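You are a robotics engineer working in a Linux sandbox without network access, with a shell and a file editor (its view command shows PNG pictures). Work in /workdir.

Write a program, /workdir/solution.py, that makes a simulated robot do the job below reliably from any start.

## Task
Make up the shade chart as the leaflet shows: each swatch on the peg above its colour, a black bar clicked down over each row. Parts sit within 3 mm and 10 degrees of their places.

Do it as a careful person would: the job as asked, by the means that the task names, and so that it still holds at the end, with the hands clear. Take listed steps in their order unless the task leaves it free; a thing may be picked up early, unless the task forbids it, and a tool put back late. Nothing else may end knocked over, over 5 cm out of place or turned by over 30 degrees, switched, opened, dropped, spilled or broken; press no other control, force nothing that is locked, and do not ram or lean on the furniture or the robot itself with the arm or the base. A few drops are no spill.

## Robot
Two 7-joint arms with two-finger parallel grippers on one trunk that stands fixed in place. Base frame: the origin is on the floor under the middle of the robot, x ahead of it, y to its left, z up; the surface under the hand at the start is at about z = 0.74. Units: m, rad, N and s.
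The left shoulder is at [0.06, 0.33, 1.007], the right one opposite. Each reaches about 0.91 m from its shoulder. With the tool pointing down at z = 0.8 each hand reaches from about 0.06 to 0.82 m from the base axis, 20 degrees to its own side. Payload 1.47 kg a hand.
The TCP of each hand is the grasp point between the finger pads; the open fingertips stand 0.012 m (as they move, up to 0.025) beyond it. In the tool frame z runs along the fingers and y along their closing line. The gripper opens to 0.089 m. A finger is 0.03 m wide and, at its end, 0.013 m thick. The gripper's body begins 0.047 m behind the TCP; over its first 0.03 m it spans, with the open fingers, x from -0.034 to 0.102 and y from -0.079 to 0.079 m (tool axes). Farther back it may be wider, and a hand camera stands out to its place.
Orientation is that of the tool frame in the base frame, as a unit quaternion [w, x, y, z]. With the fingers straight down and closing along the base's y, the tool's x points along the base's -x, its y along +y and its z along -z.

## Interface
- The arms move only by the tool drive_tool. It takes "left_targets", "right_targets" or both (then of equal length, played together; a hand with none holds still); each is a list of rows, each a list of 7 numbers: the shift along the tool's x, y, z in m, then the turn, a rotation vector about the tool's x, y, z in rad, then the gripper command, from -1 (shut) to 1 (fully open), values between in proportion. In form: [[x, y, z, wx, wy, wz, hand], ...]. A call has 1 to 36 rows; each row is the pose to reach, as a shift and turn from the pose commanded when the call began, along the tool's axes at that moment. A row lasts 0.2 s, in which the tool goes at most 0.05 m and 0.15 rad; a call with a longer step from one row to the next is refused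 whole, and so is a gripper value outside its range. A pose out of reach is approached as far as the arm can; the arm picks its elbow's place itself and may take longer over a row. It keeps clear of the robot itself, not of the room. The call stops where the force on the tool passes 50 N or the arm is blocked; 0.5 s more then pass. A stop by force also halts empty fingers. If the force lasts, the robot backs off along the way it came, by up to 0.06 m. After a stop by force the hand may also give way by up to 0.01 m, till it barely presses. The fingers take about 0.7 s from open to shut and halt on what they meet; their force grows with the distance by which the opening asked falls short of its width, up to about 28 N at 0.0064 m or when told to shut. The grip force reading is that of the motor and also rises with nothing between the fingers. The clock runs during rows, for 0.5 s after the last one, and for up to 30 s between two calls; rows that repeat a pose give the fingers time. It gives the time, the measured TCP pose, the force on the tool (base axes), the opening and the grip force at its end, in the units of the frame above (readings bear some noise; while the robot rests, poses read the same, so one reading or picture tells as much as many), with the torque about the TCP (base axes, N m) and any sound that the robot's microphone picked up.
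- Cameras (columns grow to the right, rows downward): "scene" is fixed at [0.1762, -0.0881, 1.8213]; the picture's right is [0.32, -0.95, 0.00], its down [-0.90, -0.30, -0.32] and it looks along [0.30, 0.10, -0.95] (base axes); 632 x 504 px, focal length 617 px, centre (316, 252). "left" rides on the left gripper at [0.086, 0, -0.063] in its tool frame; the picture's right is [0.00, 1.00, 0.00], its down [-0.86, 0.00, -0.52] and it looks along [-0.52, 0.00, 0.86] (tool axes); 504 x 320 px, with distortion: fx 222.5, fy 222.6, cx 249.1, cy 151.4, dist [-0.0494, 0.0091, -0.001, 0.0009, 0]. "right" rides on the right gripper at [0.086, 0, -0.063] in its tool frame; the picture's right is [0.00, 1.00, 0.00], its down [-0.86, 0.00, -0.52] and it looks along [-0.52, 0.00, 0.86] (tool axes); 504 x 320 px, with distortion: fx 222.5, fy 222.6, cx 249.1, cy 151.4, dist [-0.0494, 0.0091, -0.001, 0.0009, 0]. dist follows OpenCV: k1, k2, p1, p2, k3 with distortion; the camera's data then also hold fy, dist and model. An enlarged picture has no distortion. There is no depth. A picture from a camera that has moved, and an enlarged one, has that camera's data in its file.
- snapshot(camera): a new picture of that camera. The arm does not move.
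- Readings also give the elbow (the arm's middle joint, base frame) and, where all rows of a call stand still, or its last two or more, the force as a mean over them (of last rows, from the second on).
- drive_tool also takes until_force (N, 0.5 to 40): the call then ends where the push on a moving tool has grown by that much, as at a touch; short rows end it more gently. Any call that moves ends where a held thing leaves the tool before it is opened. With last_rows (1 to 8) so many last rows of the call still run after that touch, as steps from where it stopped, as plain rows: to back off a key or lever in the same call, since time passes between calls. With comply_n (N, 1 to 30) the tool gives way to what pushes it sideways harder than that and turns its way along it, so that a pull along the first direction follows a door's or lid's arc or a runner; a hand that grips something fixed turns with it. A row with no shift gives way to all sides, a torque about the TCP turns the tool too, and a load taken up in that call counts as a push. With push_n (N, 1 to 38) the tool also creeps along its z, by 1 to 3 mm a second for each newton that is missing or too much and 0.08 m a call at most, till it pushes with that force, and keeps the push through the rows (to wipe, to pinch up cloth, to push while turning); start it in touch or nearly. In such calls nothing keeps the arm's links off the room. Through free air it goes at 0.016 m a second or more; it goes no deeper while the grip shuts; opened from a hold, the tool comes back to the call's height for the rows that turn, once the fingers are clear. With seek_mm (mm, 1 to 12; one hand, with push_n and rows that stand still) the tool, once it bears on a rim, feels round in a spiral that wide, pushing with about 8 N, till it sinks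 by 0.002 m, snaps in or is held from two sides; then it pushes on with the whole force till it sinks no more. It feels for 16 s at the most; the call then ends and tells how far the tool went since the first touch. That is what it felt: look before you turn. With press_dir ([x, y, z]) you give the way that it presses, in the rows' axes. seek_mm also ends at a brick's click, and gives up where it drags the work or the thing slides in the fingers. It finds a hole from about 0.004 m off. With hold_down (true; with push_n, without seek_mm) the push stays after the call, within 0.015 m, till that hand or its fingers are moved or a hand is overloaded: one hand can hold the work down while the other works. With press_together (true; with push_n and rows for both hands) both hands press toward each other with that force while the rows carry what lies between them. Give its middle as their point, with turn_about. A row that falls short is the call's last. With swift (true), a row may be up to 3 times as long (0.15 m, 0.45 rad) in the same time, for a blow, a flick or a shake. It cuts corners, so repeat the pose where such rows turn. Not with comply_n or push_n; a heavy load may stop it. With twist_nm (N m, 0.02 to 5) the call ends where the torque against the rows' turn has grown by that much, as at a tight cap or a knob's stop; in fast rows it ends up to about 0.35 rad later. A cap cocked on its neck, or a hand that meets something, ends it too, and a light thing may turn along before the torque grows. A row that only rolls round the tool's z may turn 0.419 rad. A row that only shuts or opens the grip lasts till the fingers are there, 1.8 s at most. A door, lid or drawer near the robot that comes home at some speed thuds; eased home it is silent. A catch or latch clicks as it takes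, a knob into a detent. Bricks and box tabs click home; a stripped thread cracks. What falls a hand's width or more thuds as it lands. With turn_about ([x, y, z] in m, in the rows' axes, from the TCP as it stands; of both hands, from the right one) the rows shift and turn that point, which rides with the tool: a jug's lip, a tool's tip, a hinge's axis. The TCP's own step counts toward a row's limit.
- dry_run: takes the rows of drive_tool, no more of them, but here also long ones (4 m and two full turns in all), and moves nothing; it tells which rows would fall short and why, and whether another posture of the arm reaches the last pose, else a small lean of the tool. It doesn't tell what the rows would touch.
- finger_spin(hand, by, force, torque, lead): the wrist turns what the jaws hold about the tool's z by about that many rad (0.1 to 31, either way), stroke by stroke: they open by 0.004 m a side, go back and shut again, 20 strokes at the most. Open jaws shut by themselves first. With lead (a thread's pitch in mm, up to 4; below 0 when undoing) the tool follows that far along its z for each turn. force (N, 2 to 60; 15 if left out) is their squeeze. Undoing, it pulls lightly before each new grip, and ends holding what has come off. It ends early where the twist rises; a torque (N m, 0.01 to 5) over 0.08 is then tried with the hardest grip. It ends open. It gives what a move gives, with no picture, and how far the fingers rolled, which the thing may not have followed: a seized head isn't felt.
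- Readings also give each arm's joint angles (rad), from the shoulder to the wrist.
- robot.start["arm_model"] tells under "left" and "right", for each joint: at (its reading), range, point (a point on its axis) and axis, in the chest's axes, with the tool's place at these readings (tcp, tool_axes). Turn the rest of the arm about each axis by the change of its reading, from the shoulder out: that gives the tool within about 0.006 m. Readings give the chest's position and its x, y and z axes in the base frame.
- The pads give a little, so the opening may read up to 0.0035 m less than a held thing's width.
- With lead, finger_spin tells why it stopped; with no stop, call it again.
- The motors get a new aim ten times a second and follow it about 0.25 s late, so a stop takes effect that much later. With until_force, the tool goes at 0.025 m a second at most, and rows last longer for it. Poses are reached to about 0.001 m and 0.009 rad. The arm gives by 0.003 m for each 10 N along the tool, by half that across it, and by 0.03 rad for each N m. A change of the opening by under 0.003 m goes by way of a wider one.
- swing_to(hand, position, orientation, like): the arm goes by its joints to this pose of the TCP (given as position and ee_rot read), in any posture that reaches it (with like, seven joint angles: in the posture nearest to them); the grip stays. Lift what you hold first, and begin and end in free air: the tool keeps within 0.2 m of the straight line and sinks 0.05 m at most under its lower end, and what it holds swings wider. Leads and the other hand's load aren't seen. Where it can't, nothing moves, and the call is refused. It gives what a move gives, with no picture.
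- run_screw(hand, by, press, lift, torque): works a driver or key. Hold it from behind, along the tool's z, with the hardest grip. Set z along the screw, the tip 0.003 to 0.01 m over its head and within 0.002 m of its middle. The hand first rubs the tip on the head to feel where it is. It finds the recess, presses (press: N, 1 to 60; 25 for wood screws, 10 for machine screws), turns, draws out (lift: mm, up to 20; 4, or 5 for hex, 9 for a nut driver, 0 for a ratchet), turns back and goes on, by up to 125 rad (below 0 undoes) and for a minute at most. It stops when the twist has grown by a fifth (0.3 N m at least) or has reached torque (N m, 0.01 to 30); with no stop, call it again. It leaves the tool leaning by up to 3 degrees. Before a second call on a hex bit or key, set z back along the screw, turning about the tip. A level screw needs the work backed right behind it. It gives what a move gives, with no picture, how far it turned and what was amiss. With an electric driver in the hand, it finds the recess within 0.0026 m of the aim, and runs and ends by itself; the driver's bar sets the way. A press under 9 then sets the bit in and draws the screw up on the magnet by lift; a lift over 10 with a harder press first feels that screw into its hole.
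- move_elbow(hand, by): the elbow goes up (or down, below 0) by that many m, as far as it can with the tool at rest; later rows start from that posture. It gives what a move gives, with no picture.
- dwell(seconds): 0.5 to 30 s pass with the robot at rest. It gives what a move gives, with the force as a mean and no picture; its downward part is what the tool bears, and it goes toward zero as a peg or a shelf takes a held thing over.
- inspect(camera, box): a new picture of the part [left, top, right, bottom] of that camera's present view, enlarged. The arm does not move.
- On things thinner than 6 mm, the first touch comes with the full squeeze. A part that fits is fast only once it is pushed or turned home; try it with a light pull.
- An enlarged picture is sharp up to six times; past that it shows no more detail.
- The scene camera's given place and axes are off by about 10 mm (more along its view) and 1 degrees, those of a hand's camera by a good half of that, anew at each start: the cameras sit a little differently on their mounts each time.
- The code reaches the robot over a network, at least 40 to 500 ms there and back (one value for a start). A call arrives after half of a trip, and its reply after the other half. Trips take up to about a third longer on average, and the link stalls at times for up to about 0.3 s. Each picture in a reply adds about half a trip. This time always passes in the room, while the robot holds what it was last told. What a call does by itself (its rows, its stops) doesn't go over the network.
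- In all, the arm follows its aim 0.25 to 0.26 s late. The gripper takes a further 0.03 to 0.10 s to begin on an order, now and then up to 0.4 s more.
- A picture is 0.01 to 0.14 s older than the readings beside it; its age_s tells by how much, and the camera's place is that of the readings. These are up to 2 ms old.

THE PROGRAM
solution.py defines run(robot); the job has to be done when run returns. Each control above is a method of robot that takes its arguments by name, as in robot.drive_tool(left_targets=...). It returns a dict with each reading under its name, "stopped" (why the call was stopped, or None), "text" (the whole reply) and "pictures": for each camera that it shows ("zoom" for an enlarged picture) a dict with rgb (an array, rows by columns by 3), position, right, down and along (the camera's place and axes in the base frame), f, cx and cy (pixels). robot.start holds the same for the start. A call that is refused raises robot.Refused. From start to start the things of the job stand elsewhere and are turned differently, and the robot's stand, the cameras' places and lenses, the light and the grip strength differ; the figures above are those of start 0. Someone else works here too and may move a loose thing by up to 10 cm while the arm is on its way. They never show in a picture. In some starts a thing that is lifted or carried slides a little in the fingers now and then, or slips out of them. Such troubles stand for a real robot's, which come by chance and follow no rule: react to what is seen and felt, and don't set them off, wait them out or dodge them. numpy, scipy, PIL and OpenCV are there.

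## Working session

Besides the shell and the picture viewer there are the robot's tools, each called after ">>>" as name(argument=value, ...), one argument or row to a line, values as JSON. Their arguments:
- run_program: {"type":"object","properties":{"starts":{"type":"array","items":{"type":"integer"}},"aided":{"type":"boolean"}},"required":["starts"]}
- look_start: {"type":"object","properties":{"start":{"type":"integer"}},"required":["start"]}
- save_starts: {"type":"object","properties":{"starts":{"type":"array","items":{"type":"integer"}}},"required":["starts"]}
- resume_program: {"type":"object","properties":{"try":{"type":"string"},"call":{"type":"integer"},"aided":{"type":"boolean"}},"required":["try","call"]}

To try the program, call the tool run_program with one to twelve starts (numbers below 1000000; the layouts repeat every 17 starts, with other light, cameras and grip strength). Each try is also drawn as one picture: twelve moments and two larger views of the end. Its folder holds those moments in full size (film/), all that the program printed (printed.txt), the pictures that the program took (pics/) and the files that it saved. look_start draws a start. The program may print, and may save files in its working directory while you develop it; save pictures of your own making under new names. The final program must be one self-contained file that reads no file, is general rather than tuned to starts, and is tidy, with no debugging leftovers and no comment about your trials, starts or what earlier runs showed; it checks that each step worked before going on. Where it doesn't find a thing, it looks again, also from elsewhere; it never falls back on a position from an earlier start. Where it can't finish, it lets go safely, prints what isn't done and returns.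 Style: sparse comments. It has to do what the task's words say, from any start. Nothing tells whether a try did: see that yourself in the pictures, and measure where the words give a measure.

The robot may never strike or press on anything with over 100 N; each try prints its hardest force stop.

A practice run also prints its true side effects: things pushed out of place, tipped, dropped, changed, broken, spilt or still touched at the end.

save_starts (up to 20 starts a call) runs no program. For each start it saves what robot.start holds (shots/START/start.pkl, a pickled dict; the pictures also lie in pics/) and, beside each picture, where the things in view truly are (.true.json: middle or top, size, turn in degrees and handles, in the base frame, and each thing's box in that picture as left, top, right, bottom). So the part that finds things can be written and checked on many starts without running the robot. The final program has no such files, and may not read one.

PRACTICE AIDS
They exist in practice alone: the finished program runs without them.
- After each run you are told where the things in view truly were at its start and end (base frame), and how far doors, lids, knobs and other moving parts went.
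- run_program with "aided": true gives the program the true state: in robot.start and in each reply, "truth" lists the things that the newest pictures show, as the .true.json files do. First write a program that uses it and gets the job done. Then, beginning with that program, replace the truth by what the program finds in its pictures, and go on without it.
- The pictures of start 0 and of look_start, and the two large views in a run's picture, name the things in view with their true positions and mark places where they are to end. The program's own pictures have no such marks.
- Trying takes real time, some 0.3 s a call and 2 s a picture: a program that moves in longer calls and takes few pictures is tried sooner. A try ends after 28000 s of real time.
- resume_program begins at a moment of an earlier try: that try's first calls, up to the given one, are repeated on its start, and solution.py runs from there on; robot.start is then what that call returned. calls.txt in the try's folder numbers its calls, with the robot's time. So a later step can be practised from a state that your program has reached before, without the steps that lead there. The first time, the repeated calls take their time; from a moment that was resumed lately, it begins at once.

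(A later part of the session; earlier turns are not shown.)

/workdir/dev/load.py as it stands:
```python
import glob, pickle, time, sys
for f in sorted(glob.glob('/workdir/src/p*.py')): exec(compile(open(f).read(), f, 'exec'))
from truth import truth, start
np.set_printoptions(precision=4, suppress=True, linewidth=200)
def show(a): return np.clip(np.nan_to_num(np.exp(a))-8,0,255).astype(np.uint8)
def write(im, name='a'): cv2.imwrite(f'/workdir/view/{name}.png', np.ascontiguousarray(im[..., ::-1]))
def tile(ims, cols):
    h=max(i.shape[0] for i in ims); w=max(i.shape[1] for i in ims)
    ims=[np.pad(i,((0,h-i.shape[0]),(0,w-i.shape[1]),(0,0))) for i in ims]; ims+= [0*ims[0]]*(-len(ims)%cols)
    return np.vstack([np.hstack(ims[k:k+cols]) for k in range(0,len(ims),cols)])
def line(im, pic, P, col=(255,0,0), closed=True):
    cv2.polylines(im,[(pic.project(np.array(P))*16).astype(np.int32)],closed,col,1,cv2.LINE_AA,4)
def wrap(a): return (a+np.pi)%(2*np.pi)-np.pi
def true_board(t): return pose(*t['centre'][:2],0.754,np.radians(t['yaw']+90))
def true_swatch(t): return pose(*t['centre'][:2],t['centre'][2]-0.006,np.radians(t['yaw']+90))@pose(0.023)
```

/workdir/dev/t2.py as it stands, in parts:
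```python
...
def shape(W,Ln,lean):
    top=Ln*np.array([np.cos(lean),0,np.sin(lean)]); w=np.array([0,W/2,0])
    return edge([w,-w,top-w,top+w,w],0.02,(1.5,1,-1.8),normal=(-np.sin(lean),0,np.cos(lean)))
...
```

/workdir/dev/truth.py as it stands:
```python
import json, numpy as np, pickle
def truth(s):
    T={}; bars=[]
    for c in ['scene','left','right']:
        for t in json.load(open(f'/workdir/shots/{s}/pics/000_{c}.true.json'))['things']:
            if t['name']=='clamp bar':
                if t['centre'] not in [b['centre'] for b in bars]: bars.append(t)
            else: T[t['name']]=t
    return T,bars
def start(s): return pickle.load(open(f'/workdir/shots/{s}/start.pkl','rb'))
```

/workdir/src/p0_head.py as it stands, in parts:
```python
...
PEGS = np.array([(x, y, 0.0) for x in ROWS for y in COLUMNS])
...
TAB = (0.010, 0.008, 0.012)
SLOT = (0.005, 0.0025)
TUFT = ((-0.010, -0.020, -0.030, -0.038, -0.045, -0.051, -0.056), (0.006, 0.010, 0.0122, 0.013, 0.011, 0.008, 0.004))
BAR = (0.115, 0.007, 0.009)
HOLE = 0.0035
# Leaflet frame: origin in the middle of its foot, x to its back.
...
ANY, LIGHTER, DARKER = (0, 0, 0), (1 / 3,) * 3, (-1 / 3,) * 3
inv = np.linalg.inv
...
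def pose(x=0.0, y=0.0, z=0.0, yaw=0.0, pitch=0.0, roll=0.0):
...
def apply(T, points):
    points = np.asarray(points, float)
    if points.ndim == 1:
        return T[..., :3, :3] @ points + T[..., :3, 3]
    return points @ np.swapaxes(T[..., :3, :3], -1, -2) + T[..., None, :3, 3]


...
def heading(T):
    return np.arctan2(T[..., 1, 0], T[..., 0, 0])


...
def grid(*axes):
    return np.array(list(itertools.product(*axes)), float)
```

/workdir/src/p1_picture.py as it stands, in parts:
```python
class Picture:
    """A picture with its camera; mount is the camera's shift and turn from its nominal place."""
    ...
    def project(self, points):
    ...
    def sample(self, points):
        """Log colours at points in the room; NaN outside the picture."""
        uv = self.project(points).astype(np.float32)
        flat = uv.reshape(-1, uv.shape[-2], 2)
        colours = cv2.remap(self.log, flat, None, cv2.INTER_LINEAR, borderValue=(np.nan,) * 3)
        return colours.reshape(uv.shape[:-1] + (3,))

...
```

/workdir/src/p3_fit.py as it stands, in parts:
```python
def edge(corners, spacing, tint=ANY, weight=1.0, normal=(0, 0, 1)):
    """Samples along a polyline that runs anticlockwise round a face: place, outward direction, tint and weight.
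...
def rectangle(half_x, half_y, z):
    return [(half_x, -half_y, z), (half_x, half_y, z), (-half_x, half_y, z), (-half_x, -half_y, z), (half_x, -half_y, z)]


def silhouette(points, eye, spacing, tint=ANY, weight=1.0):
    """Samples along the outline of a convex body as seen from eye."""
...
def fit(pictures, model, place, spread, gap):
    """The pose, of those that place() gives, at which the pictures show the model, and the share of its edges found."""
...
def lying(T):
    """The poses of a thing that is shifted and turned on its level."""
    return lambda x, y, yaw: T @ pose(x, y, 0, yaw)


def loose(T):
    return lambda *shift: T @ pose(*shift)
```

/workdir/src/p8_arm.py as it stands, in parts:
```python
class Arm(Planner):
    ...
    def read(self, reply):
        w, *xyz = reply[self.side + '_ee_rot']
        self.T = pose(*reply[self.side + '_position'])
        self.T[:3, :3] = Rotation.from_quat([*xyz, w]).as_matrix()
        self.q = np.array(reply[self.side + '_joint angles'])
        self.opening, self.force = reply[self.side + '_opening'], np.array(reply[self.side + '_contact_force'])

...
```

>>> run_program(
  starts=[1,3,5,7,8,9,10,13,14,16],
  aided=true,
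)

```text
start 1: the program ran to its end; ended at 75 s after 40 calls; force stops 0; side effects: none; picture: runs/009_start1/film.png
truly, at the start (base frame, m): shade board middle [0.658, -0.024, 0.759], turned 90.0 degrees; black swatch middle [0.498, 0.409, 0.746], turned 69.0 degrees; brown swatch middle [0.642, 0.236, 0.746], turned -16.0 degrees; beige swatch middle [0.775, 0.15, 0.746], turned -108.0 degrees; white swatch middle [0.508, 0.3, 0.746], turned -167.0 degrees; red swatch middle [0.631, 0.309, 0.746], turned 103.0 degrees; orange swatch middle [0.619, 0.4, 0.746], turned 5.0 degrees; yellow swatch middle [0.757, 0.234, 0.746], turned 138.0 degrees; pink swatch middle [0.694, 0.444, 0.746], turned -115.0 degrees; purple swatch middle [0.476, 0.15, 0.746], turned 6.0 degrees; blue swatch middle [0.567, 0.441, 0.746], turned -178.0 degrees; green swatch middle [0.77, 0.379, 0.746], turned -5.0 degrees; grey swatch middle [0.557, 0.164, 0.746], turned -124.0 degrees; clamp bar middle [0.58, -0.191, 0.754], turned 4.0 degrees; clamp bar middle [0.582, -0.233, 0.754], turned 4.0 degrees; clamp bar middle [0.672, -0.338, 0.744], turned -23.0 degrees
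truly, at the end (base frame, m): shade board middle [0.658, -0.024, 0.759], turned 90.0 degrees; black swatch middle [0.498, 0.409, 0.746], turned 69.0 degrees; brown swatch middle [0.642, 0.236, 0.746], turned -16.0 degrees; beige swatch middle [0.775, 0.15, 0.746], turned -108.0 degrees; white swatch middle [0.508, 0.3, 0.746], turned -167.0 degrees; red swatch middle [0.631, 0.309, 0.746], turned 103.0 degrees; orange swatch middle [0.619, 0.4, 0.746], turned 5.0 degrees; yellow swatch middle [0.757, 0.234, 0.746], turned 138.0 degrees; pink swatch middle [0.694, 0.444, 0.746], turned -115.0 degrees; purple swatch middle [0.476, 0.15, 0.746], turned 6.0 degrees; blue swatch middle [0.567, 0.441, 0.746], turned -178.0 degrees; green swatch middle [0.77, 0.379, 0.746], turned -5.0 degrees; grey swatch middle [0.557, 0.164, 0.746], turned -124.0 degrees; clamp bar middle [0.58, -0.191, 0.754], turned 4.0 degrees; clamp bar middle [0.582, -0.233, 0.754], turned 4.0 degrees; clamp bar middle [0.672, -0.338, 0.744], turned -23.0 degrees
rough [ 0.646 -0.039  0.754] 3.141592653589793 wall 0.48 leaflet [0.8685 0.0138 0.74  ] 0.1910459259525124
cal right [-0.002  -0.0058 -0.0175  0.0021 -0.0073 -0.0002  0.0045 -0.0087 -0.001  -0.0013] [np.float64(0.97), np.float64(0.01), np.float64(0.95), np.float64(0.91), np.float64(0.03)] [ 0.6583 -0.0232  0.753 ] 3.130620960354326
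cal left [-0.0003  0.0039 -0.0039  0.0036  0.0114  0.0003  0.0035 -0.0026  0.0011  0.0021] [np.float64(0.94), np.float64(0.88), np.float64(0.99), np.float64(0.86), np.float64(0.93)] [ 0.6571 -0.0236  0.7541] -3.1399059691785753
fine wall 0.5550000000000002 0.09261205 leaflet [0.8648 0.1187 0.74  ] 0.11235717190732063 0.10503098271006044
time 74.5 cpu 23.085231805000003 calls 40

start 3: the program ran to its end; ended at 79 s after 40 calls; force stops 0; side effects: none; picture: runs/009_start3/film.png
truly, at the start (base frame, m): shade board middle [0.512, 0.005, 0.759], turned -96.0 degrees; black swatch middle [0.592, 0.447, 0.746], turned -66.0 degrees; brown swatch middle [0.386, 0.5, 0.746], turned -158.0 degrees; beige swatch middle [0.419, 0.193, 0.746], turned 117.0 degrees; white swatch middle [0.63, 0.195, 0.746], turned 11.0 degrees; red swatch middle [0.522, 0.292, 0.746], turned 78.0 degrees; orange swatch middle [0.717, 0.436, 0.746], turned 100.0 degrees; yellow swatch middle [0.627, 0.362, 0.746], turned -143.0 degrees; pink swatch middle [0.441, 0.37, 0.746], turned 37.0 degrees; purple swatch middle [0.523, 0.212, 0.746], turned 36.0 degrees; blue swatch middle [0.473, 0.465, 0.746], turned 55.0 degrees; green swatch middle [0.621, 0.29, 0.746], turned -84.0 degrees; grey swatch middle [0.408, 0.272, 0.746], turned -31.0 degrees; clamp bar middle [0.53, -0.168, 0.754], turned 0.0 degrees; clamp bar middle [0.53, -0.21, 0.754], turned 0.0 degrees; clamp bar middle [0.531, -0.308, 0.751], turned 40.0 degrees
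truly, at the end (base frame, m): shade board middle [0.512, 0.005, 0.759], turned -96.0 degrees; black swatch middle [0.592, 0.447, 0.746], turned -66.0 degrees; brown swatch middle [0.386, 0.5, 0.746], turned -158.0 degrees; beige swatch middle [0.419, 0.193, 0.746], turned 117.0 degrees; white swatch middle [0.63, 0.195, 0.746], turned 11.0 degrees; red swatch middle [0.522, 0.292, 0.746], turned 78.0 degrees; orange swatch middle [0.717, 0.436, 0.746], turned 100.0 degrees; yellow swatch middle [0.627, 0.362, 0.746], turned -143.0 degrees; pink swatch middle [0.441, 0.37, 0.746], turned 37.0 degrees; purple swatch middle [0.523, 0.212, 0.746], turned 36.0 degrees; blue swatch middle [0.473, 0.465, 0.746], turned 55.0 degrees; green swatch middle [0.621, 0.29, 0.746], turned -84.0 degrees; grey swatch middle [0.408, 0.272, 0.746], turned -31.0 degrees; clamp bar middle [0.53, -0.168, 0.754], turned 0.0 degrees; clamp bar middle [0.53, -0.21, 0.754], turned 0.0 degrees; clamp bar middle [0.531, -0.308, 0.751], turned 40.0 degrees
truly, parts that move: pink mailer left inner wall turns from 90 (shut) to 0 (open) degrees: -0 at the start, -0 to -0 on the way, -0 at the end
rough [0.514 0.003 0.754] -0.10471975511965974 wall 0.48 leaflet [0.7352 0.1173 0.74  ] 0.1377089659686652
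cal right [-0.0001 -0.0005 -0.0077 -0.0036  0.0062 -0.0058  0.0002  0.0015 -0.0006  0.0064] [np.float64(0.96), np.float64(0.93), np.float64(0.94), np.float64(0.93), np.float64(0.92)] [0.5116 0.0056 0.7534] -0.10842069732060079
cal left [ 0.0012 -0.0009  0.0013  0.0007  0.0038 -0.0037 -0.0014 -0.0022  0.0002  0.0035] [np.float64(0.96), np.float64(0.94), np.float64(0.96), np.float64(0.91), np.float64(0.93)] [0.5126 0.0048 0.7536] -0.10788606086361506
fine wall 0.6050000000000002 0.08234302 leaflet [0.7444 0.1191 0.74  ] 0.15119984035251566 0.12484970952235046
time 79.4 cpu 22.498064296 calls 40

start 5: the program ran to its end; ended at 81 s after 40 calls; force stops 0; side effects: none; picture: runs/009_start5/film.png
truly, at the start (base frame, m): shade board middle [0.564, -0.075, 0.759], turned 96.0 degrees; black swatch middle [0.437, 0.412, 0.746], turned 158.0 degrees; brown swatch middle [0.445, 0.116, 0.746], turned -58.0 degrees; beige swatch middle [0.509, 0.35, 0.746], turned 142.0 degrees; white swatch middle [0.619, 0.122, 0.746], turned -96.0 degrees; red swatch middle [0.537, 0.226, 0.746], turned 149.0 degrees; orange swatch middle [0.473, 0.245, 0.746], turned 9.0 degrees; yellow swatch middle [0.612, 0.299, 0.746], turned 78.0 degrees; pink swatch middle [0.395, 0.31, 0.746], turned 9.0 degrees; purple swatch middle [0.54, 0.422, 0.746], turned -96.0 degrees; blue swatch middle [0.771, 0.231, 0.746], turned 62.0 degrees; green swatch middle [0.695, 0.225, 0.746], turned 167.0 degrees; grey swatch middle [0.396, 0.188, 0.746], turned -118.0 degrees; clamp bar middle [0.505, -0.406, 0.744], turned -169.0 degrees; clamp bar middle [0.588, -0.305, 0.754], turned 4.0 degrees; clamp bar middle [0.591, -0.347, 0.754], turned 4.0 degrees
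truly, at the end (base frame, m): shade board middle [0.564, -0.075, 0.759], turned 96.0 degrees; black swatch middle [0.437, 0.412, 0.746], turned 158.0 degrees; brown swatch middle [0.445, 0.116, 0.746], turned -58.0 degrees; beige swatch middle [0.509, 0.35, 0.746], turned 142.0 degrees; white swatch middle [0.619, 0.122, 0.746], turned -96.0 degrees; red swatch middle [0.537, 0.226, 0.746], turned 149.0 degrees; orange swatch middle [0.473, 0.245, 0.746], turned 9.0 degrees; yellow swatch middle [0.612, 0.299, 0.746], turned 78.0 degrees; pink swatch middle [0.395, 0.31, 0.746], turned 9.0 degrees; purple swatch middle [0.54, 0.422, 0.746], turned -96.0 degrees; blue swatch middle [0.771, 0.231, 0.746], turned 62.0 degrees; green swatch middle [0.695, 0.225, 0.746], turned 167.0 degrees; grey swatch middle [0.396, 0.188, 0.746], turned -118.0 degrees; clamp bar middle [0.505, -0.406, 0.744], turned -169.0 degrees; clamp bar middle [0.588, -0.305, 0.754], turned 4.0 degrees; clamp bar middle [0.591, -0.347, 0.754], turned 4.0 degrees
rough [ 0.565 -0.078  0.754] -3.0368728984701336 wall 0.4570000000000001 leaflet [ 0.7626 -0.042   0.74  ] -0.0240895987359323
cal right [ 0.0015  0.0018 -0.0087 -0.0009  0.0098  0.0115 -0.005  -0.0013 -0.0007 -0.0105] [np.float64(0.96), np.float64(0.91), np.float64(0.95), np.float64(0.0), np.float64(0.01)] [ 0.5643 -0.0734  0.7533] -3.047357134967955
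cal left [ 0.0023 -0.003   0.0012 -0.0034  0.0005 -0.0035  0.0027  0.0004 -0.      0.0026] [np.float64(0.97), np.float64(0.93), np.float64(0.95), np.float64(0.95), np.float64(0.94)] [ 0.5639 -0.0746  0.7533] -3.0438202392861973
fine wall 0.5030000000000001 0.05774228 leaflet [ 0.7836 -0.0295  0.74  ] -0.005050763185249566 0.11086547993016094
time 80.6 cpu 22.42646904 calls 40

start 7: the program ran to its end; ended at 81 s after 41 calls; force stops 0; side effects: none; picture: runs/009_start7/film.png
truly, at the start (base frame, m): shade board middle [0.52, 0.0, 0.759], turned -86.0 degrees; black swatch middle [0.41, 0.342, 0.746], turned 132.0 degrees; brown swatch middle [0.503, 0.235, 0.746], turned 131.0 degrees; beige swatch middle [0.319, 0.269, 0.746], turned -176.0 degrees; white swatch middle [0.668, 0.26, 0.746], turned -169.0 degrees; red swatch middle [0.51, 0.317, 0.746], turned 13.0 degrees; orange swatch middle [0.74, 0.404, 0.746], turned 95.0 degrees; yellow swatch middle [0.598, 0.311, 0.746], turned -121.0 degrees; pink swatch middle [0.592, 0.192, 0.746], turned -126.0 degrees; purple swatch middle [0.325, 0.183, 0.746], turned 174.0 degrees; blue swatch middle [0.411, 0.468, 0.746], turned 104.0 degrees; green swatch middle [0.539, 0.447, 0.746], turned 46.0 degrees; grey swatch middle [0.416, 0.252, 0.746], turned 98.0 degrees; clamp bar middle [0.456, -0.338, 0.744], turned -149.0 degrees; clamp bar middle [0.463, -0.223, 0.754], turned 180.0 degrees; clamp bar middle [0.48, -0.252, 0.754], turned 0.0 degrees
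truly, at the end (base frame, m): shade board middle [0.52, 0.0, 0.759], turned -86.0 degrees; black swatch middle [0.41, 0.342, 0.746], turned 132.0 degrees; brown swatch middle [0.503, 0.235, 0.746], turned 131.0 degrees; beige swatch middle [0.319, 0.269, 0.746], turned -176.0 degrees; white swatch middle [0.668, 0.26, 0.746], turned -169.0 degrees; red swatch middle [0.51, 0.317, 0.746], turned 13.0 degrees; orange swatch middle [0.74, 0.404, 0.746], turned 95.0 degrees; yellow swatch middle [0.598, 0.311, 0.746], turned -121.0 degrees; pink swatch middle [0.592, 0.192, 0.746], turned -126.0 degrees; purple swatch middle [0.325, 0.183, 0.746], turned 174.0 degrees; blue swatch middle [0.411, 0.468, 0.746], turned 104.0 degrees; green swatch middle [0.539, 0.447, 0.746], turned 46.0 degrees; grey swatch middle [0.416, 0.252, 0.746], turned 98.0 degrees; clamp bar middle [0.456, -0.338, 0.744], turned -149.0 degrees; clamp bar middle [0.463, -0.223, 0.754], turned 180.0 degrees; clamp bar middle [0.48, -0.252, 0.754], turned 0.0 degrees
rough [0.511 0.    0.754] 0.05235987755982989 wall 0.48 leaflet [0.7271 0.0321 0.74  ] -0.013630781699973197
cal right [-0.0012  0.0013 -0.0057 -0.0014 -0.0126  0.0005 -0.0022 -0.0046 -0.0005 -0.0022] [np.float64(0.96), np.float64(0.93), np.float64(0.98), np.float64(0.95), np.float64(0.9)] [ 0.5207 -0.0001  0.7535] 0.06510227503935817
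cal left [-0.0009  0.0042  0.0075 -0.0022 -0.001  -0.0103  0.0045  0.004   0.0001  0.0094] [np.float64(0.96), np.float64(0.92), np.float64(0.94), np.float64(0.01), np.float64(0.95)] [0.5194 0.0006 0.7535] 0.07019944529205883
fine wall 0.5990000000000002 0.05040014 leaflet [0.7451 0.0718 0.74  ] -0.0025082366039158584 0.10756726173162552
time 80.8 cpu 22.705368986 calls 41

start 8: the program ran to its end; ended at 79 s after 39 calls; force stops 0; side effects: none; picture: runs/009_start8/film.png
truly, at the start (base frame, m): shade board middle [0.726, -0.091, 0.759], turned -90.0 degrees; black swatch middle [0.923, 0.234, 0.746], turned 136.0 degrees; brown swatch middle [0.672, 0.134, 0.746], turned -155.0 degrees; beige swatch middle [0.532, 0.182, 0.746], turned 167.0 degrees; white swatch middle [0.829, 0.088, 0.746], turned -67.0 degrees; red swatch middle [0.616, 0.409, 0.746], turned 36.0 degrees; orange swatch middle [0.701, 0.3, 0.746], turned -35.0 degrees; yellow swatch middle [0.739, 0.221, 0.746], turned -76.0 degrees; pink swatch middle [0.551, 0.082, 0.746], turned 71.0 degrees; purple swatch middle [0.614, 0.238, 0.746], turned 144.0 degrees; blue swatch middle [0.887, 0.368, 0.746], turned 77.0 degrees; green swatch middle [0.807, 0.167, 0.746], turned 93.0 degrees; grey swatch middle [0.566, 0.326, 0.746], turned -135.0 degrees; clamp bar middle [0.733, -0.265, 0.754], turned 2.0 degrees; clamp bar middle [0.713, -0.44, 0.744], turned -165.0 degrees; clamp bar middle [0.736, -0.349, 0.754], turned 2.0 degrees
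truly, at the end (base frame, m): shade board middle [0.726, -0.091, 0.759], turned -90.0 degrees; black swatch middle [0.923, 0.234, 0.746], turned 136.0 degrees; brown swatch middle [0.672, 0.134, 0.746], turned -155.0 degrees; beige swatch middle [0.532, 0.182, 0.746], turned 167.0 degrees; white swatch middle [0.829, 0.088, 0.746], turned -67.0 degrees; red swatch middle [0.616, 0.409, 0.746], turned 36.0 degrees; orange swatch middle [0.701, 0.3, 0.746], turned -35.0 degrees; yellow swatch middle [0.739, 0.221, 0.746], turned -76.0 degrees; pink swatch middle [0.551, 0.082, 0.746], turned 71.0 degrees; purple swatch middle [0.614, 0.238, 0.746], turned 144.0 degrees; blue swatch middle [0.887, 0.368, 0.746], turned 77.0 degrees; green swatch middle [0.807, 0.167, 0.746], turned 93.0 degrees; grey swatch middle [0.566, 0.326, 0.746], turned -135.0 degrees; clamp bar middle [0.733, -0.265, 0.754], turned 2.0 degrees; clamp bar middle [0.713, -0.44, 0.744], turned -165.0 degrees; clamp bar middle [0.736, -0.349, 0.754], turned 2.0 degrees
rough [ 0.727 -0.084  0.754] 0.0 wall 0.48 leaflet [ 0.9311 -0.0655  0.74  ] -0.09449130215767854
cal right [-0.0007  0.0013  0.0178  0.0084  0.0015 -0.0048  0.0007  0.0016  0.0005  0.0037] [np.float64(0.71), np.float64(0.0), np.float64(0.7), np.float64(0.0), np.float64(0.77)] [ 0.6901 -0.0916  0.7545] -3.131179908848331
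cal left [-0.     -0.0044  0.0063 -0.0054 -0.0064  0.0005  0.0026 -0.0006 -0.001  -0.0005] [np.float64(0.96), np.float64(0.95), np.float64(0.97), np.float64(0.99), np.float64(0.96)] [ 0.7258 -0.0916  0.7535] 0.0018280450087747669
fine wall 0.5130000000000001 0.040401883 leaflet [ 0.9475 -0.0715  0.74  ] -0.09341593144090521 0.12325118407169992
time 79.0 cpu 23.209877664 calls 39

start 9: the program ran to its end; ended at 86 s after 40 calls; force stops 0; side effects: none; picture: runs/009_start9/film.png
truly, at the start (base frame, m): shade board middle [0.659, -0.097, 0.759], turned -91.0 degrees; black swatch middle [0.677, 0.211, 0.746], turned -81.0 degrees; brown swatch middle [0.822, 0.112, 0.746], turned -113.0 degrees; beige swatch middle [0.547, 0.083, 0.746], turned -119.0 degrees; white swatch middle [0.776, 0.308, 0.746], turned 179.0 degrees; red swatch middle [0.576, 0.163, 0.746], turned 35.0 degrees; orange swatch middle [0.605, 0.262, 0.746], turned -99.0 degrees; yellow swatch middle [0.772, 0.188, 0.746], turned 39.0 degrees; pink swatch middle [0.734, 0.077, 0.746], turned 57.0 degrees; purple swatch middle [0.551, 0.374, 0.746], turned -97.0 degrees; blue swatch middle [0.917, 0.319, 0.746], turned -64.0 degrees; green swatch middle [0.635, 0.077, 0.746], turned 92.0 degrees; grey swatch middle [0.689, 0.37, 0.746], turned -128.0 degrees; clamp bar middle [0.713, -0.267, 0.754], turned -1.0 degrees; clamp bar middle [0.712, -0.308, 0.754], turned -1.0 degrees; clamp bar middle [0.639, -0.408, 0.744], turned -33.0 degrees
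truly, at the end (base frame, m): shade board middle [0.659, -0.097, 0.759], turned -91.0 degrees; black swatch middle [0.677, 0.211, 0.746], turned -81.0 degrees; brown swatch middle [0.822, 0.112, 0.746], turned -113.0 degrees; beige swatch middle [0.547, 0.083, 0.746], turned -119.0 degrees; white swatch middle [0.776, 0.308, 0.746], turned 179.0 degrees; red swatch middle [0.576, 0.163, 0.746], turned 35.0 degrees; orange swatch middle [0.605, 0.262, 0.746], turned -99.0 degrees; yellow swatch middle [0.772, 0.188, 0.746], turned 39.0 degrees; pink swatch middle [0.734, 0.077, 0.746], turned 57.0 degrees; purple swatch middle [0.551, 0.374, 0.746], turned -97.0 degrees; blue swatch middle [0.917, 0.319, 0.746], turned -64.0 degrees; green swatch middle [0.635, 0.077, 0.746], turned 92.0 degrees; grey swatch middle [0.689, 0.37, 0.746], turned -128.0 degrees; clamp bar middle [0.713, -0.267, 0.754], turned -1.0 degrees; clamp bar middle [0.712, -0.308, 0.754], turned -1.0 degrees; clamp bar middle [0.639, -0.408, 0.744], turned -33.0 degrees
rough [ 0.658 -0.099  0.754] 0.0 wall 0.48 leaflet [0.9185 0.047  0.74  ] 0.030038132701805435
cal right [ 0.0031 -0.0019 -0.0019 -0.0018 -0.0026 -0.002   0.0022  0.0016 -0.0004  0.0023] [np.float64(0.96), np.float64(0.93), np.float64(0.93), np.float64(0.98), np.float64(0.95)] [ 0.6586 -0.0975  0.7536] -0.01729888811441624
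cal left [ 0.0035 -0.0038 -0.0021  0.0031 -0.0029 -0.003  -0.0026 -0.005  -0.0003  0.0022] [np.float64(0.96), np.float64(0.93), np.float64(0.95), np.float64(1.0), np.float64(0.94)] [ 0.659  -0.0961  0.7533] -0.015828912317853095
fine wall 0.5030000000000001 0.09538989 leaflet [0.925  0.0507 0.74  ] 0.008141554998811503 0.10946836882923934
time 86.2 cpu 22.520008564 calls 40

start 10: the program ran to its end; ended at 81 s after 39 calls; force stops 0; side effects: none; picture: runs/009_start10/film.png
truly, at the start (base frame, m): shade board middle [0.63, -0.03, 0.759], turned -90.0 degrees; black swatch middle [0.48, 0.406, 0.746], turned -1.0 degrees; brown swatch middle [0.724, 0.146, 0.746], turned -113.0 degrees; beige swatch middle [0.62, 0.184, 0.746], turned -5.0 degrees; white swatch middle [0.637, 0.287, 0.746], turned -90.0 degrees; red swatch middle [0.818, 0.401, 0.746], turned -20.0 degrees; orange swatch middle [0.451, 0.289, 0.746], turned -166.0 degrees; yellow swatch middle [0.554, 0.371, 0.746], turned 111.0 degrees; pink swatch middle [0.916, 0.295, 0.746], turned 4.0 degrees; purple swatch middle [0.521, 0.307, 0.746], turned -88.0 degrees; blue swatch middle [0.734, 0.438, 0.746], turned -154.0 degrees; green swatch middle [0.811, 0.182, 0.746], turned 8.0 degrees; grey swatch middle [0.539, 0.178, 0.746], turned -89.0 degrees; clamp bar middle [0.718, -0.176, 0.744], turned 0.0 degrees; clamp bar middle [0.669, -0.271, 0.754], turned 0.0 degrees; clamp bar middle [0.665, -0.346, 0.744], turned -179.0 degrees
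truly, at the end (base frame, m): shade board middle [0.63, -0.03, 0.759], turned -90.0 degrees; black swatch middle [0.48, 0.406, 0.746], turned -1.0 degrees; brown swatch middle [0.724, 0.146, 0.746], turned -113.0 degrees; beige swatch middle [0.62, 0.184, 0.746], turned -5.0 degrees; white swatch middle [0.637, 0.287, 0.746], turned -90.0 degrees; red swatch middle [0.818, 0.401, 0.746], turned -20.0 degrees; orange swatch middle [0.451, 0.289, 0.746], turned -166.0 degrees; yellow swatch middle [0.554, 0.371, 0.746], turned 111.0 degrees; pink swatch middle [0.916, 0.295, 0.746], turned 4.0 degrees; purple swatch middle [0.521, 0.307, 0.746], turned -88.0 degrees; blue swatch middle [0.734, 0.438, 0.746], turned -154.0 degrees; green swatch middle [0.811, 0.182, 0.746], turned 8.0 degrees; grey swatch middle [0.539, 0.178, 0.746], turned -89.0 degrees; clamp bar middle [0.718, -0.176, 0.744], turned 0.0 degrees; clamp bar middle [0.669, -0.271, 0.754], turned 0.0 degrees; clamp bar middle [0.665, -0.346, 0.744], turned -179.0 degrees
rough [ 0.637 -0.033  0.754] 0.0 wall 0.48 leaflet [ 0.8802 -0.0085  0.74  ] -0.007614962789657656
cal right [ 0.0022 -0.0021  0.0048  0.0089  0.0021 -0.0023  0.0003  0.0048 -0.0003  0.0024] [np.float64(0.97), np.float64(0.92), np.float64(0.93), np.float64(0.01), np.float64(0.94)] [ 0.6284 -0.0301  0.7537] -0.0004665415647301009
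cal left [-0.0056  0.0007  0.0148 -0.0079 -0.0065  0.0114  0.0069  0.005  -0.0001 -0.0129] [np.float64(0.97), np.float64(0.02), np.float64(0.95), np.float64(0.98), np.float64(0.01)] [ 0.6297 -0.0312  0.7536] -0.003733173573431341
fine wall 0.5470000000000002 0.06053345 leaflet [0.8803 0.0012 0.74  ] 0.01406101886726361 0.10711057864832241
time 80.6 cpu 22.135162797000003 calls 39

start 13: the program ran to its end; ended at 92 s after 40 calls; force stops 0; side effects: none; picture: runs/009_start13/film.png
truly, at the start (base frame, m): shade board middle [0.626, -0.087, 0.759], turned -93.0 degrees; black swatch middle [0.64, 0.274, 0.746], turned -72.0 degrees; brown swatch middle [0.71, 0.375, 0.746], turned -14.0 degrees; beige swatch middle [0.627, 0.193, 0.746], turned 4.0 degrees; white swatch middle [0.749, 0.114, 0.746], turned 178.0 degrees; red swatch middle [0.53, 0.374, 0.746], turned -115.0 degrees; orange swatch middle [0.532, 0.11, 0.746], turned -140.0 degrees; yellow swatch middle [0.679, 0.105, 0.746], turned -133.0 degrees; pink swatch middle [0.912, 0.275, 0.746], turned 140.0 degrees; purple swatch middle [0.493, 0.242, 0.746], turned 121.0 degrees; blue swatch middle [0.775, 0.296, 0.746], turned -77.0 degrees; green swatch middle [0.802, 0.186, 0.746], turned 7.0 degrees; grey swatch middle [0.728, 0.218, 0.746], turned 32.0 degrees; clamp bar middle [0.751, -0.305, 0.751], turned 178.0 degrees; clamp bar middle [0.597, -0.425, 0.744], turned 17.0 degrees; clamp bar middle [0.628, -0.347, 0.754], turned 3.0 degrees
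truly, at the end (base frame, m): shade board middle [0.626, -0.087, 0.759], turned -93.0 degrees; black swatch middle [0.64, 0.274, 0.746], turned -72.0 degrees; brown swatch middle [0.71, 0.375, 0.746], turned -14.0 degrees; beige swatch middle [0.627, 0.193, 0.746], turned 4.0 degrees; white swatch middle [0.749, 0.114, 0.746], turned 178.0 degrees; red swatch middle [0.53, 0.374, 0.746], turned -115.0 degrees; orange swatch middle [0.532, 0.11, 0.746], turned -140.0 degrees; yellow swatch middle [0.679, 0.105, 0.746], turned -133.0 degrees; pink swatch middle [0.912, 0.275, 0.746], turned 140.0 degrees; purple swatch middle [0.493, 0.242, 0.746], turned 121.0 degrees; blue swatch middle [0.775, 0.296, 0.746], turned -77.0 degrees; green swatch middle [0.802, 0.186, 0.746], turned 7.0 degrees; grey swatch middle [0.728, 0.218, 0.746], turned 32.0 degrees; clamp bar middle [0.751, -0.305, 0.751], turned 178.0 degrees; clamp bar middle [0.597, -0.425, 0.744], turned 17.0 degrees; clamp bar middle [0.628, -0.347, 0.754], turned 3.0 degrees
rough [ 0.631 -0.081  0.754] -0.05235987755983043 wall 0.48 leaflet [ 0.8674 -0.022   0.74  ] 0.0764510735388614
cal right [-0.0012 -0.0019  0.0078  0.0024 -0.0079  0.0084 -0.0036 -0.0004 -0.0004 -0.0093] [np.float64(0.96), np.float64(0.94), np.float64(0.94), np.float64(0.98), np.float64(0.88)] [ 0.6271 -0.0881  0.7536] -0.05470009089419013
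cal left [ 0.0051 -0.0023 -0.004   0.     -0.0031 -0.0061 -0.0038 -0.0031 -0.0001  0.0058] [np.float64(0.95), np.float64(0.91), np.float64(0.95), np.float64(0.98), np.float64(0.94)] [ 0.6261 -0.0872  0.7535] -0.05416842967337832
fine wall 0.4990000000000001 0.100381345 leaflet [0.8782 0.0993 0.74  ] 0.06809301933130117 0.1119621568301334
time 92.0 cpu 21.745930356 calls 40

start 14: the program crashed; ended at 74 s after 29 calls; force stops 0; side effects: none; picture: runs/009_start14/film.png
truly, at the start (base frame, m): shade board middle [0.418, -0.085, 0.759], turned -90.0 degrees; black swatch middle [0.212, 0.136, 0.746], turned 152.0 degrees; brown swatch middle [0.486, 0.179, 0.746], turned -98.0 degrees; beige swatch middle [0.693, 0.176, 0.746], turned 112.0 degrees; white swatch middle [0.556, 0.167, 0.746], turned 2.0 degrees; red swatch middle [0.235, 0.389, 0.746], turned -105.0 degrees; orange swatch middle [0.476, 0.381, 0.746], turned 18.0 degrees; yellow swatch middle [0.351, 0.375, 0.746], turned -41.0 degrees; pink swatch middle [0.388, 0.19, 0.746], turned -97.0 degrees; purple swatch middle [0.294, 0.165, 0.746], turned 10.0 degrees; blue swatch middle [0.379, 0.094, 0.746], turned 65.0 degrees; green swatch middle [0.473, 0.099, 0.746], turned -156.0 degrees; grey swatch middle [0.445, 0.273, 0.746], turned -146.0 degrees; clamp bar middle [0.458, -0.266, 0.754], turned -8.0 degrees; clamp bar middle [0.3, -0.42, 0.744], turned 10.0 degrees; clamp bar middle [0.316, -0.313, 0.754], turned 1.0 degrees
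truly, at the end (base frame, m): shade board middle [0.418, -0.085, 0.759], turned -90.0 degrees; black swatch middle [0.212, 0.136, 0.746], turned 152.0 degrees; brown swatch middle [0.486, 0.179, 0.746], turned -98.0 degrees; white swatch middle [0.556, 0.167, 0.746], turned 2.0 degrees; red swatch middle [0.235, 0.389, 0.746], turned -105.0 degrees; orange swatch middle [0.476, 0.381, 0.746], turned 18.0 degrees; yellow swatch middle [0.351, 0.375, 0.746], turned -41.0 degrees; pink swatch middle [0.388, 0.19, 0.746], turned -97.0 degrees; purple swatch middle [0.294, 0.165, 0.746], turned 10.0 degrees; blue swatch middle [0.379, 0.094, 0.746], turned 65.0 degrees; green swatch middle [0.473, 0.099, 0.746], turned -156.0 degrees; grey swatch middle [0.445, 0.273, 0.746], turned -146.0 degrees; clamp bar middle [0.458, -0.266, 0.754], turned -8.0 degrees; clamp bar middle [0.3, -0.42, 0.744], turned 10.0 degrees; clamp bar middle [0.316, -0.313, 0.754], turned 1.0 degrees; teal lotion carton middle [0.38, -0.545, 0.749], turned -2.0 degrees
rough [ 0.415 -0.084  0.754] 0.0 wall 0.4750000000000001 leaflet [ 0.5917 -0.0984  0.74  ] 0.032743850914200616
cal right [ 0.0059  0.0015  0.0031 -0.0001  0.0021  0.0049 -0.0018  0.0069 -0.0005 -0.0047] [np.float64(0.96), np.float64(0.91), np.float64(0.92), np.float64(0.9), np.float64(0.95)] [ 0.4185 -0.0839  0.7535] -0.0020755179437751455
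   REFUSED swing_to it found no way there; nothing moved
time 73.3 cpu 11.707259565000001 calls 28
Traceback (most recent call last):
  File "solution.py", line 526, in command
    reply = control(**arguments)
  File "solution.py", line 672, in call
    reply = getattr(self.r, name)(**kw)
Refused: it found no way there; nothing moved

The above exception was the direct cause of the following exception:

Traceback (most recent call last):
  File "solution.py", line 703, in run
    P += job.calibrate(job.left)
         ~~~~~~~~~~~~~^^^^^^^^^^
  File "solution.py", line 630, in calibrate
    pictures = self.view_board(self.take_turn(arm), 5)
  File "solution.py", line 623, in view_board
    taken.append(turns[arm.go(poses[:, None], -novelty)])
                       ~~~~~~^^^^^^^^^^^^^^^^^^^^^^^^^^
  File "solution.py", line 572, in go
    if np.isfinite(cost[k]) and self.travel(q[k]):
                                ~~~~~~~~~~~^^^^^^
  File "solution.py", line 564, in travel
    self.swing(q)
    ~~~~~~~~~~^^^
  File "solution.py", line 548, in swing
    reply = self.command(self.robot.swing_to, hand=self.side, position=target[:3, 3].tolist(),
  File "solution.py", line 528, in command
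    raise Trouble(f'the {self.side} arm was refused a move: {refusal}') from refusal
<run_path>.Trouble: the left arm was refused a move: it found no way there; nothing moved

start 16: the program ran to its end; ended at 95 s after 41 calls; force stops 0; side effects: none; picture: runs/009_start16/film.png
truly, at the start (base frame, m): shade board middle [0.48, -0.08, 0.759], turned -90.0 degrees; black swatch middle [0.694, 0.235, 0.746], turned -47.0 degrees; brown swatch middle [0.358, 0.395, 0.746], turned -74.0 degrees; beige swatch middle [0.393, 0.124, 0.746], turned 98.0 degrees; white swatch middle [0.545, 0.114, 0.746], turned -142.0 degrees; red swatch middle [0.318, 0.178, 0.746], turned -8.0 degrees; orange swatch middle [0.676, 0.325, 0.746], turned -158.0 degrees; yellow swatch middle [0.49, 0.346, 0.746], turned -92.0 degrees; pink swatch middle [0.581, 0.306, 0.746], turned 82.0 degrees; purple swatch middle [0.481, 0.176, 0.746], turned -179.0 degrees; blue swatch middle [0.564, 0.234, 0.746], turned 61.0 degrees; green swatch middle [0.472, 0.266, 0.746], turned -12.0 degrees; grey swatch middle [0.4, 0.183, 0.746], turned 77.0 degrees; clamp bar middle [0.481, -0.381, 0.744], turned -180.0 degrees; clamp bar middle [0.54, -0.437, 0.744], turned -170.0 degrees; clamp bar middle [0.431, -0.267, 0.754], turned -14.0 degrees
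truly, at the end (base frame, m): shade board middle [0.48, -0.08, 0.759], turned -90.0 degrees; black swatch middle [0.694, 0.235, 0.746], turned -47.0 degrees; brown swatch middle [0.358, 0.395, 0.746], turned -74.0 degrees; beige swatch middle [0.393, 0.124, 0.746], turned 98.0 degrees; white swatch middle [0.545, 0.114, 0.746], turned -142.0 degrees; red swatch middle [0.318, 0.178, 0.746], turned -8.0 degrees; orange swatch middle [0.676, 0.325, 0.746], turned -158.0 degrees; yellow swatch middle [0.49, 0.346, 0.746], turned -92.0 degrees; pink swatch middle [0.581, 0.306, 0.746], turned 82.0 degrees; purple swatch middle [0.481, 0.176, 0.746], turned -179.0 degrees; blue swatch middle [0.564, 0.234, 0.746], turned 61.0 degrees; green swatch middle [0.472, 0.266, 0.746], turned -12.0 degrees; grey swatch middle [0.4, 0.183, 0.746], turned 77.0 degrees; clamp bar middle [0.481, -0.381, 0.744], turned -180.0 degrees; clamp bar middle [0.54, -0.437, 0.744], turned -170.0 degrees; clamp bar middle [0.431, -0.267, 0.754], turned -14.0 degrees
rough [ 0.472 -0.084  0.754] 0.0 wall 0.48 leaflet [ 0.6645 -0.0886  0.74  ] 0.05297564829955087
cal right [ 0.0003 -0.0029 -0.0157  0.0058 -0.0008 -0.0038 -0.007  -0.0002 -0.0005  0.0038] [np.float64(0.96), np.float64(0.02), np.float64(0.92), np.float64(0.0), np.float64(0.94)] [ 0.4802 -0.0791  0.7535] 0.0020606731997954695
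cal left [ 0.0008 -0.0034  0.0017 -0.0066 -0.0015 -0.0002  0.0007  0.0007  0.0005 -0.0002] [np.float64(0.96), np.float64(0.94), np.float64(0.96), np.float64(0.98), np.float64(1.0)] [ 0.4796 -0.08    0.754 ] 0.00034835225353343027
fine wall 0.5070000000000001 0.061817225 leaflet [ 0.69   -0.1642  0.74  ] 0.002451690218736173 0.11491848668649281
time 95.0 cpu 23.586905822000002 calls 41
```

```bash
cd /workdir/dev; cat >> load.py <<'EOF'
def log(run):
    L, extra = pickle.load(open(glob.glob(f'/workdir/runs/{run}/log.pkl')[0], 'rb'))
    for l in L:
        l['pic'] = dict(l['pic'], rgb=cv2.imdecode(l['pic']['rgb'], 1))
        l['P'] = Picture(l['pic'], extra['mounts'][l['side']] if l['side'] != 'scene' else np.zeros(6))
        l['things'] = {t['name']: t for t in l['truth'] or []}
    return L, extra
def small(im, k): return cv2.resize(im, None, fx=k, fy=k, interpolation=cv2.INTER_AREA)
NAMES='black brown beige white red orange yellow pink purple blue green grey'.split()
EOF
python -c "
exec(open('load.py').read())
L,e=log('009_start9'); print(e['room']['leaflet'])
ims=[]
for l in L:
    im=l['pic']['rgb'].copy(); T=e['room']['leaflet']; top=0.297*np.array([.5,0,.866])
    c=np.array([(0,.21,0),(0,-.21,0),top-(0,.21,0),top+(0,.21,0),(0,.21,0)]); c=np.vstack([np.linspace(a,b,10) for a,b in zip(c,c[1:])])
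    if 'view_board' in l['stack']: line(im,l['P'],apply(T,c),closed=False)
    ims.append(im)
write(small(tile(ims,5),.6))
"
```

```text
[[ 1.     -0.0081  0.      0.925 ]
 [ 0.0081  1.      0.      0.0507]
 [ 0.      0.      1.      0.74  ]
 [ 0.      0.      0.      1.    ]]
```

View /workdir/view/a.png

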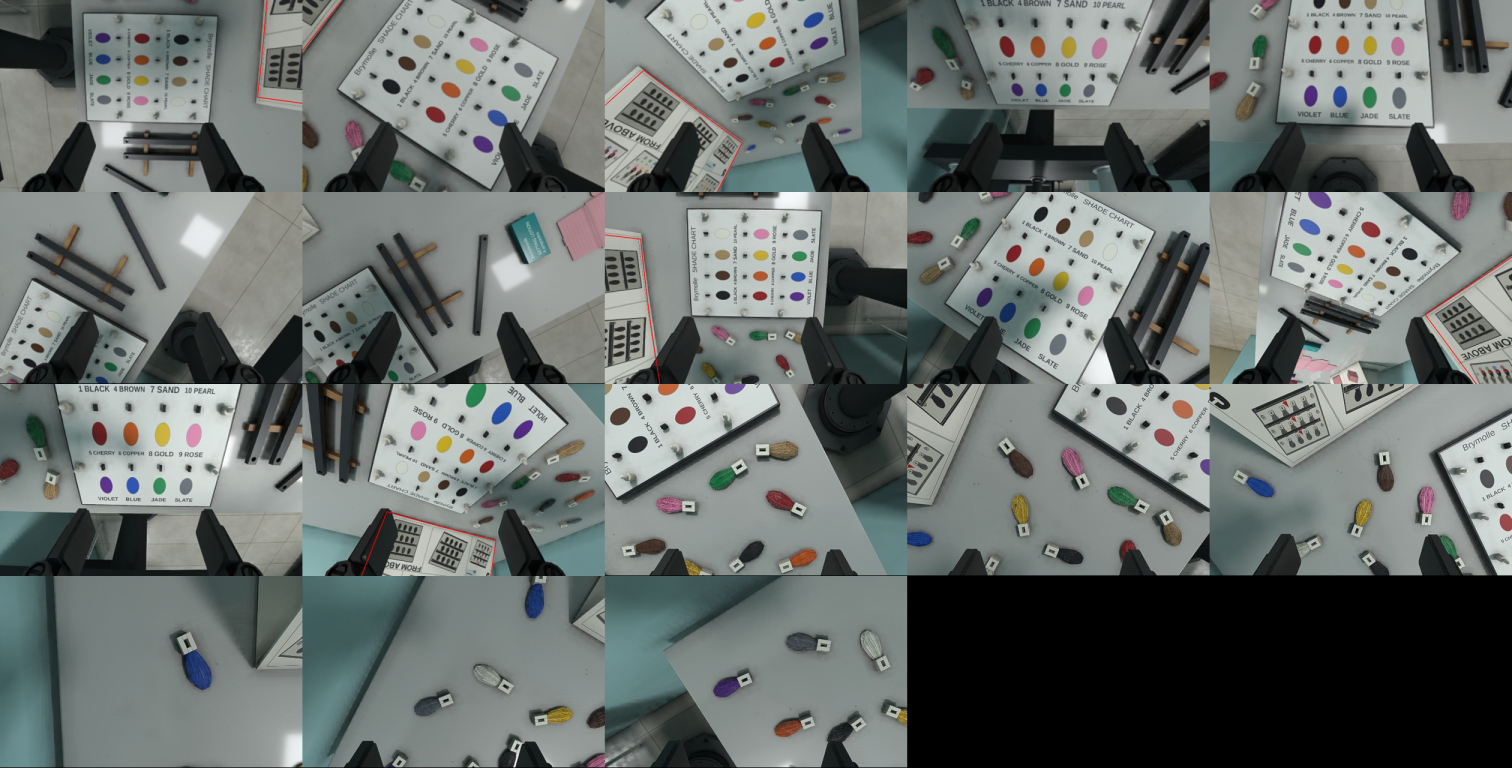

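```bash
cd /workdir/src; cat > p5_parts.py <<'EOF'
def box(half_x, half_y, height):
    return grid((-half_x, half_x), (-half_y, half_y), (0, height))


TUFT_POINTS = np.array([(x, width * np.cos(a), TAB[2] / 2 + depth * np.sin(a))
                        for x, width, depth in zip(*TUFT) for a in np.linspace(0, 2 * np.pi, 12, endpoint=False)])
TAB_TOP = np.vstack([edge(rectangle(*TAB)[:2], 0.002, LIGHTER), edge(rectangle(*TAB)[1:3], 0.002, LIGHTER),
                     edge(rectangle(*TAB)[3:], 0.002, LIGHTER), edge(rectangle(*SLOT, TAB[2]), 0.0013, DARKER, 2)])


def swatch_model(eye):
    tuft = silhouette(TUFT_POINTS, eye, 0.003, ANY, 0.6)
    return np.vstack([TAB_TOP, tuft[tuft[:, 0] < -0.016]])


EOF
python - <<'EOF'
s=open('p0_head.py').read()
s=s.replace("TUFT = ((-0.010, -0.020, -0.030, -0.038, -0.045, -0.051, -0.056), (0.006, 0.010, 0.0122, 0.013, 0.011, 0.008, 0.004))",
"""TUFT = ((-0.010, -0.020, -0.030, -0.038, -0.045, -0.051, -0.056),
        (0.006, 0.010, 0.0122, 0.013, 0.011, 0.008, 0.004),
        (0.004, 0.005, 0.0057, 0.006, 0.005, 0.004, 0.002))""")
open('p0_head.py','w').write(s)
EOF
cd ../dev; cat >> load.py <<'EOF'
def dots(im, P, shape, T, col=(255,0,0), k=1):
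    for u in P.project(apply(T, shape[:, :3])): cv2.circle(im, tuple((((u+.5)*k-.5)*16).astype(int)), 16, col, -1, cv2.LINE_AA, 4)
def overlay(P, model, T, col=(255,0,0), im=None):
    im = P.data['rgb'].copy() if im is None else im
    dots(im, P, model(apply(inv(T), P.origin)), T, col); return im
EOF
python -c "
exec(open('load.py').read())
mount=np.array([ 0.0005,0.0028,0.0044,0.0068,-0.0083,-0.0053])
L=pickle.load(open('../runs/004_start0/log.pkl','rb')); L6=pickle.load(open('../runs/006_start0/log.pkl','rb'))
S=true_swatch(truth(0)[0]['brown swatch']); ims=[]
B=pose(0.5037,-0.0922,0.754,-0.0528)
for l,S in [(l,S) for l in L if l['tag']=='swz']+[(L6[5],B@pose(*PEGS[4])),(L6[0],true_swatch(truth(0)[0]['red swatch']))]:
    P=Picture(l['pic'],mount); t0=time.time(); T,q=fit([P],swatch_model,lying(S),(.003,.003,.08),.002); print(T[:3,3],heading(T),q,time.time()-t0)
    ims.append(overlay(P,swatch_model,T,(0,255,0)))
write(tile(ims,3))
"
```

```text
[0.4856 0.0723 0.74  ] -1.4943851461753561 0.8765940753905905 0.09886574745178223
[0.4851 0.0722 0.74  ] -1.4462697613508904 0.8518334797089836 0.09622669219970703
[0.4855 0.0723 0.74  ] -1.483237409131979 0.8935569768937655 0.08853340148925781
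[0.4856 0.0725 0.74  ] -1.4864710223979472 0.9726302872254259 0.08987593650817871
[ 0.525  -0.0248  0.754 ] -0.055352289809741016 0.9085029167585326 0.08383035659790039
[0.5471 0.2232 0.74  ] -0.22528608860096386 0.665016872503168 0.09491276741027832
```

View /workdir/view/a.png

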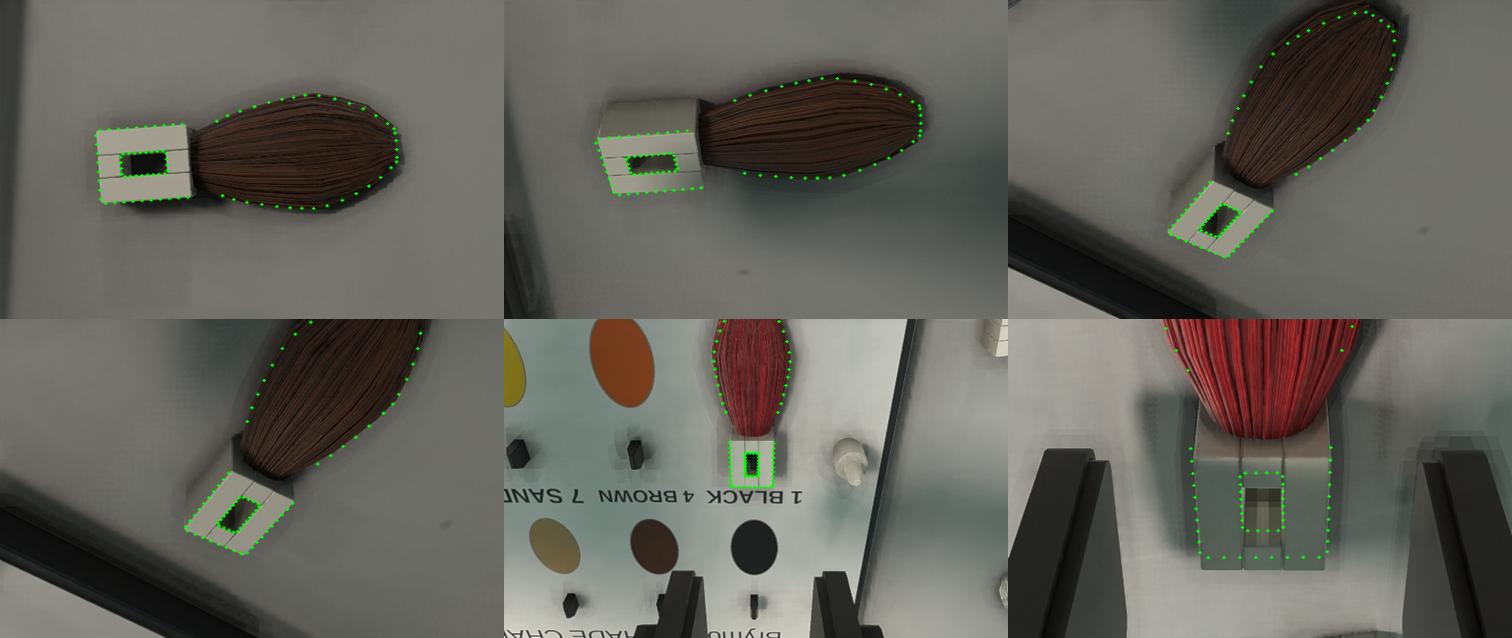

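```bash
cd /workdir/dev; cat > t6.py <<'EOF'
exec(open('load.py').read())
mount=np.array([ 0.0005,0.0028,0.0044,0.0068,-0.0083,-0.0053])
L=pickle.load(open('../runs/004_start0/log.pkl','rb')); L6=pickle.load(open('../runs/006_start0/log.pkl','rb'))
S=true_swatch(truth(0)[0]['brown swatch'])
tabonly=np.vstack([edge(rectangle(*TAB),0.002),edge(rectangle(*SLOT,TAB[2]),0.0013,ANY,2)])
Ps=[Picture(l['pic'],mount) for l in L if l['tag']=='swz']
T,q=fit(Ps,lambda e:tabonly,loose(S),(.003,.003,.001,.08),.002); print(T[:3,3],heading(T),q)
views=[(P,T) for P in Ps]
# visual hull by space carving
masks=[]
for P in Ps:
    rgb=cv2.GaussianBlur(P.data['rgb'].astype(np.float32),(0,0),1.2); m=((rgb[...,0]>rgb[...,2]*1.22)&(rgb.mean(-1)<75)|(rgb.mean(-1)<34)).astype(np.uint8)
    m=cv2.morphologyEx(m,cv2.MORPH_CLOSE,np.ones((7,7))); masks.append(m)
    P.log=np.repeat(m[...,None],3,2).astype(np.float32)
ims=[]
for x in (-.013,-.02,-.026,-.032,-.038,-.044,-.05,-.055):
    y,z=np.meshgrid(np.arange(-.018,.018,.0002),np.arange(.016,-.004,-.0002))
    v=np.stack([np.nan_to_num(P.sample(apply(T,np.stack([0*y+x,y,z],-1)))[...,0],nan=1) for P in Ps]).mean(0)
    im=np.repeat((v**3*255).astype(np.uint8)[...,None],3,2); im[80]=(255,0,0); im[20]=(255,0,0); im[:,90]=(255,0,0); im[:,[25,155]]=(0,255,0); ims.append(im)
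write(np.vstack([cv2.resize(tile(ims,4),None,fx=2,fy=2)[:,:1440], small(tile([np.repeat(m[...,None]*255,3,2) for m in masks],4),1440/2016)]))
EOF
python t6.py
```

```text
[0.4857 0.0722 0.7397] -1.498036654809135 1.0000000000000002
```

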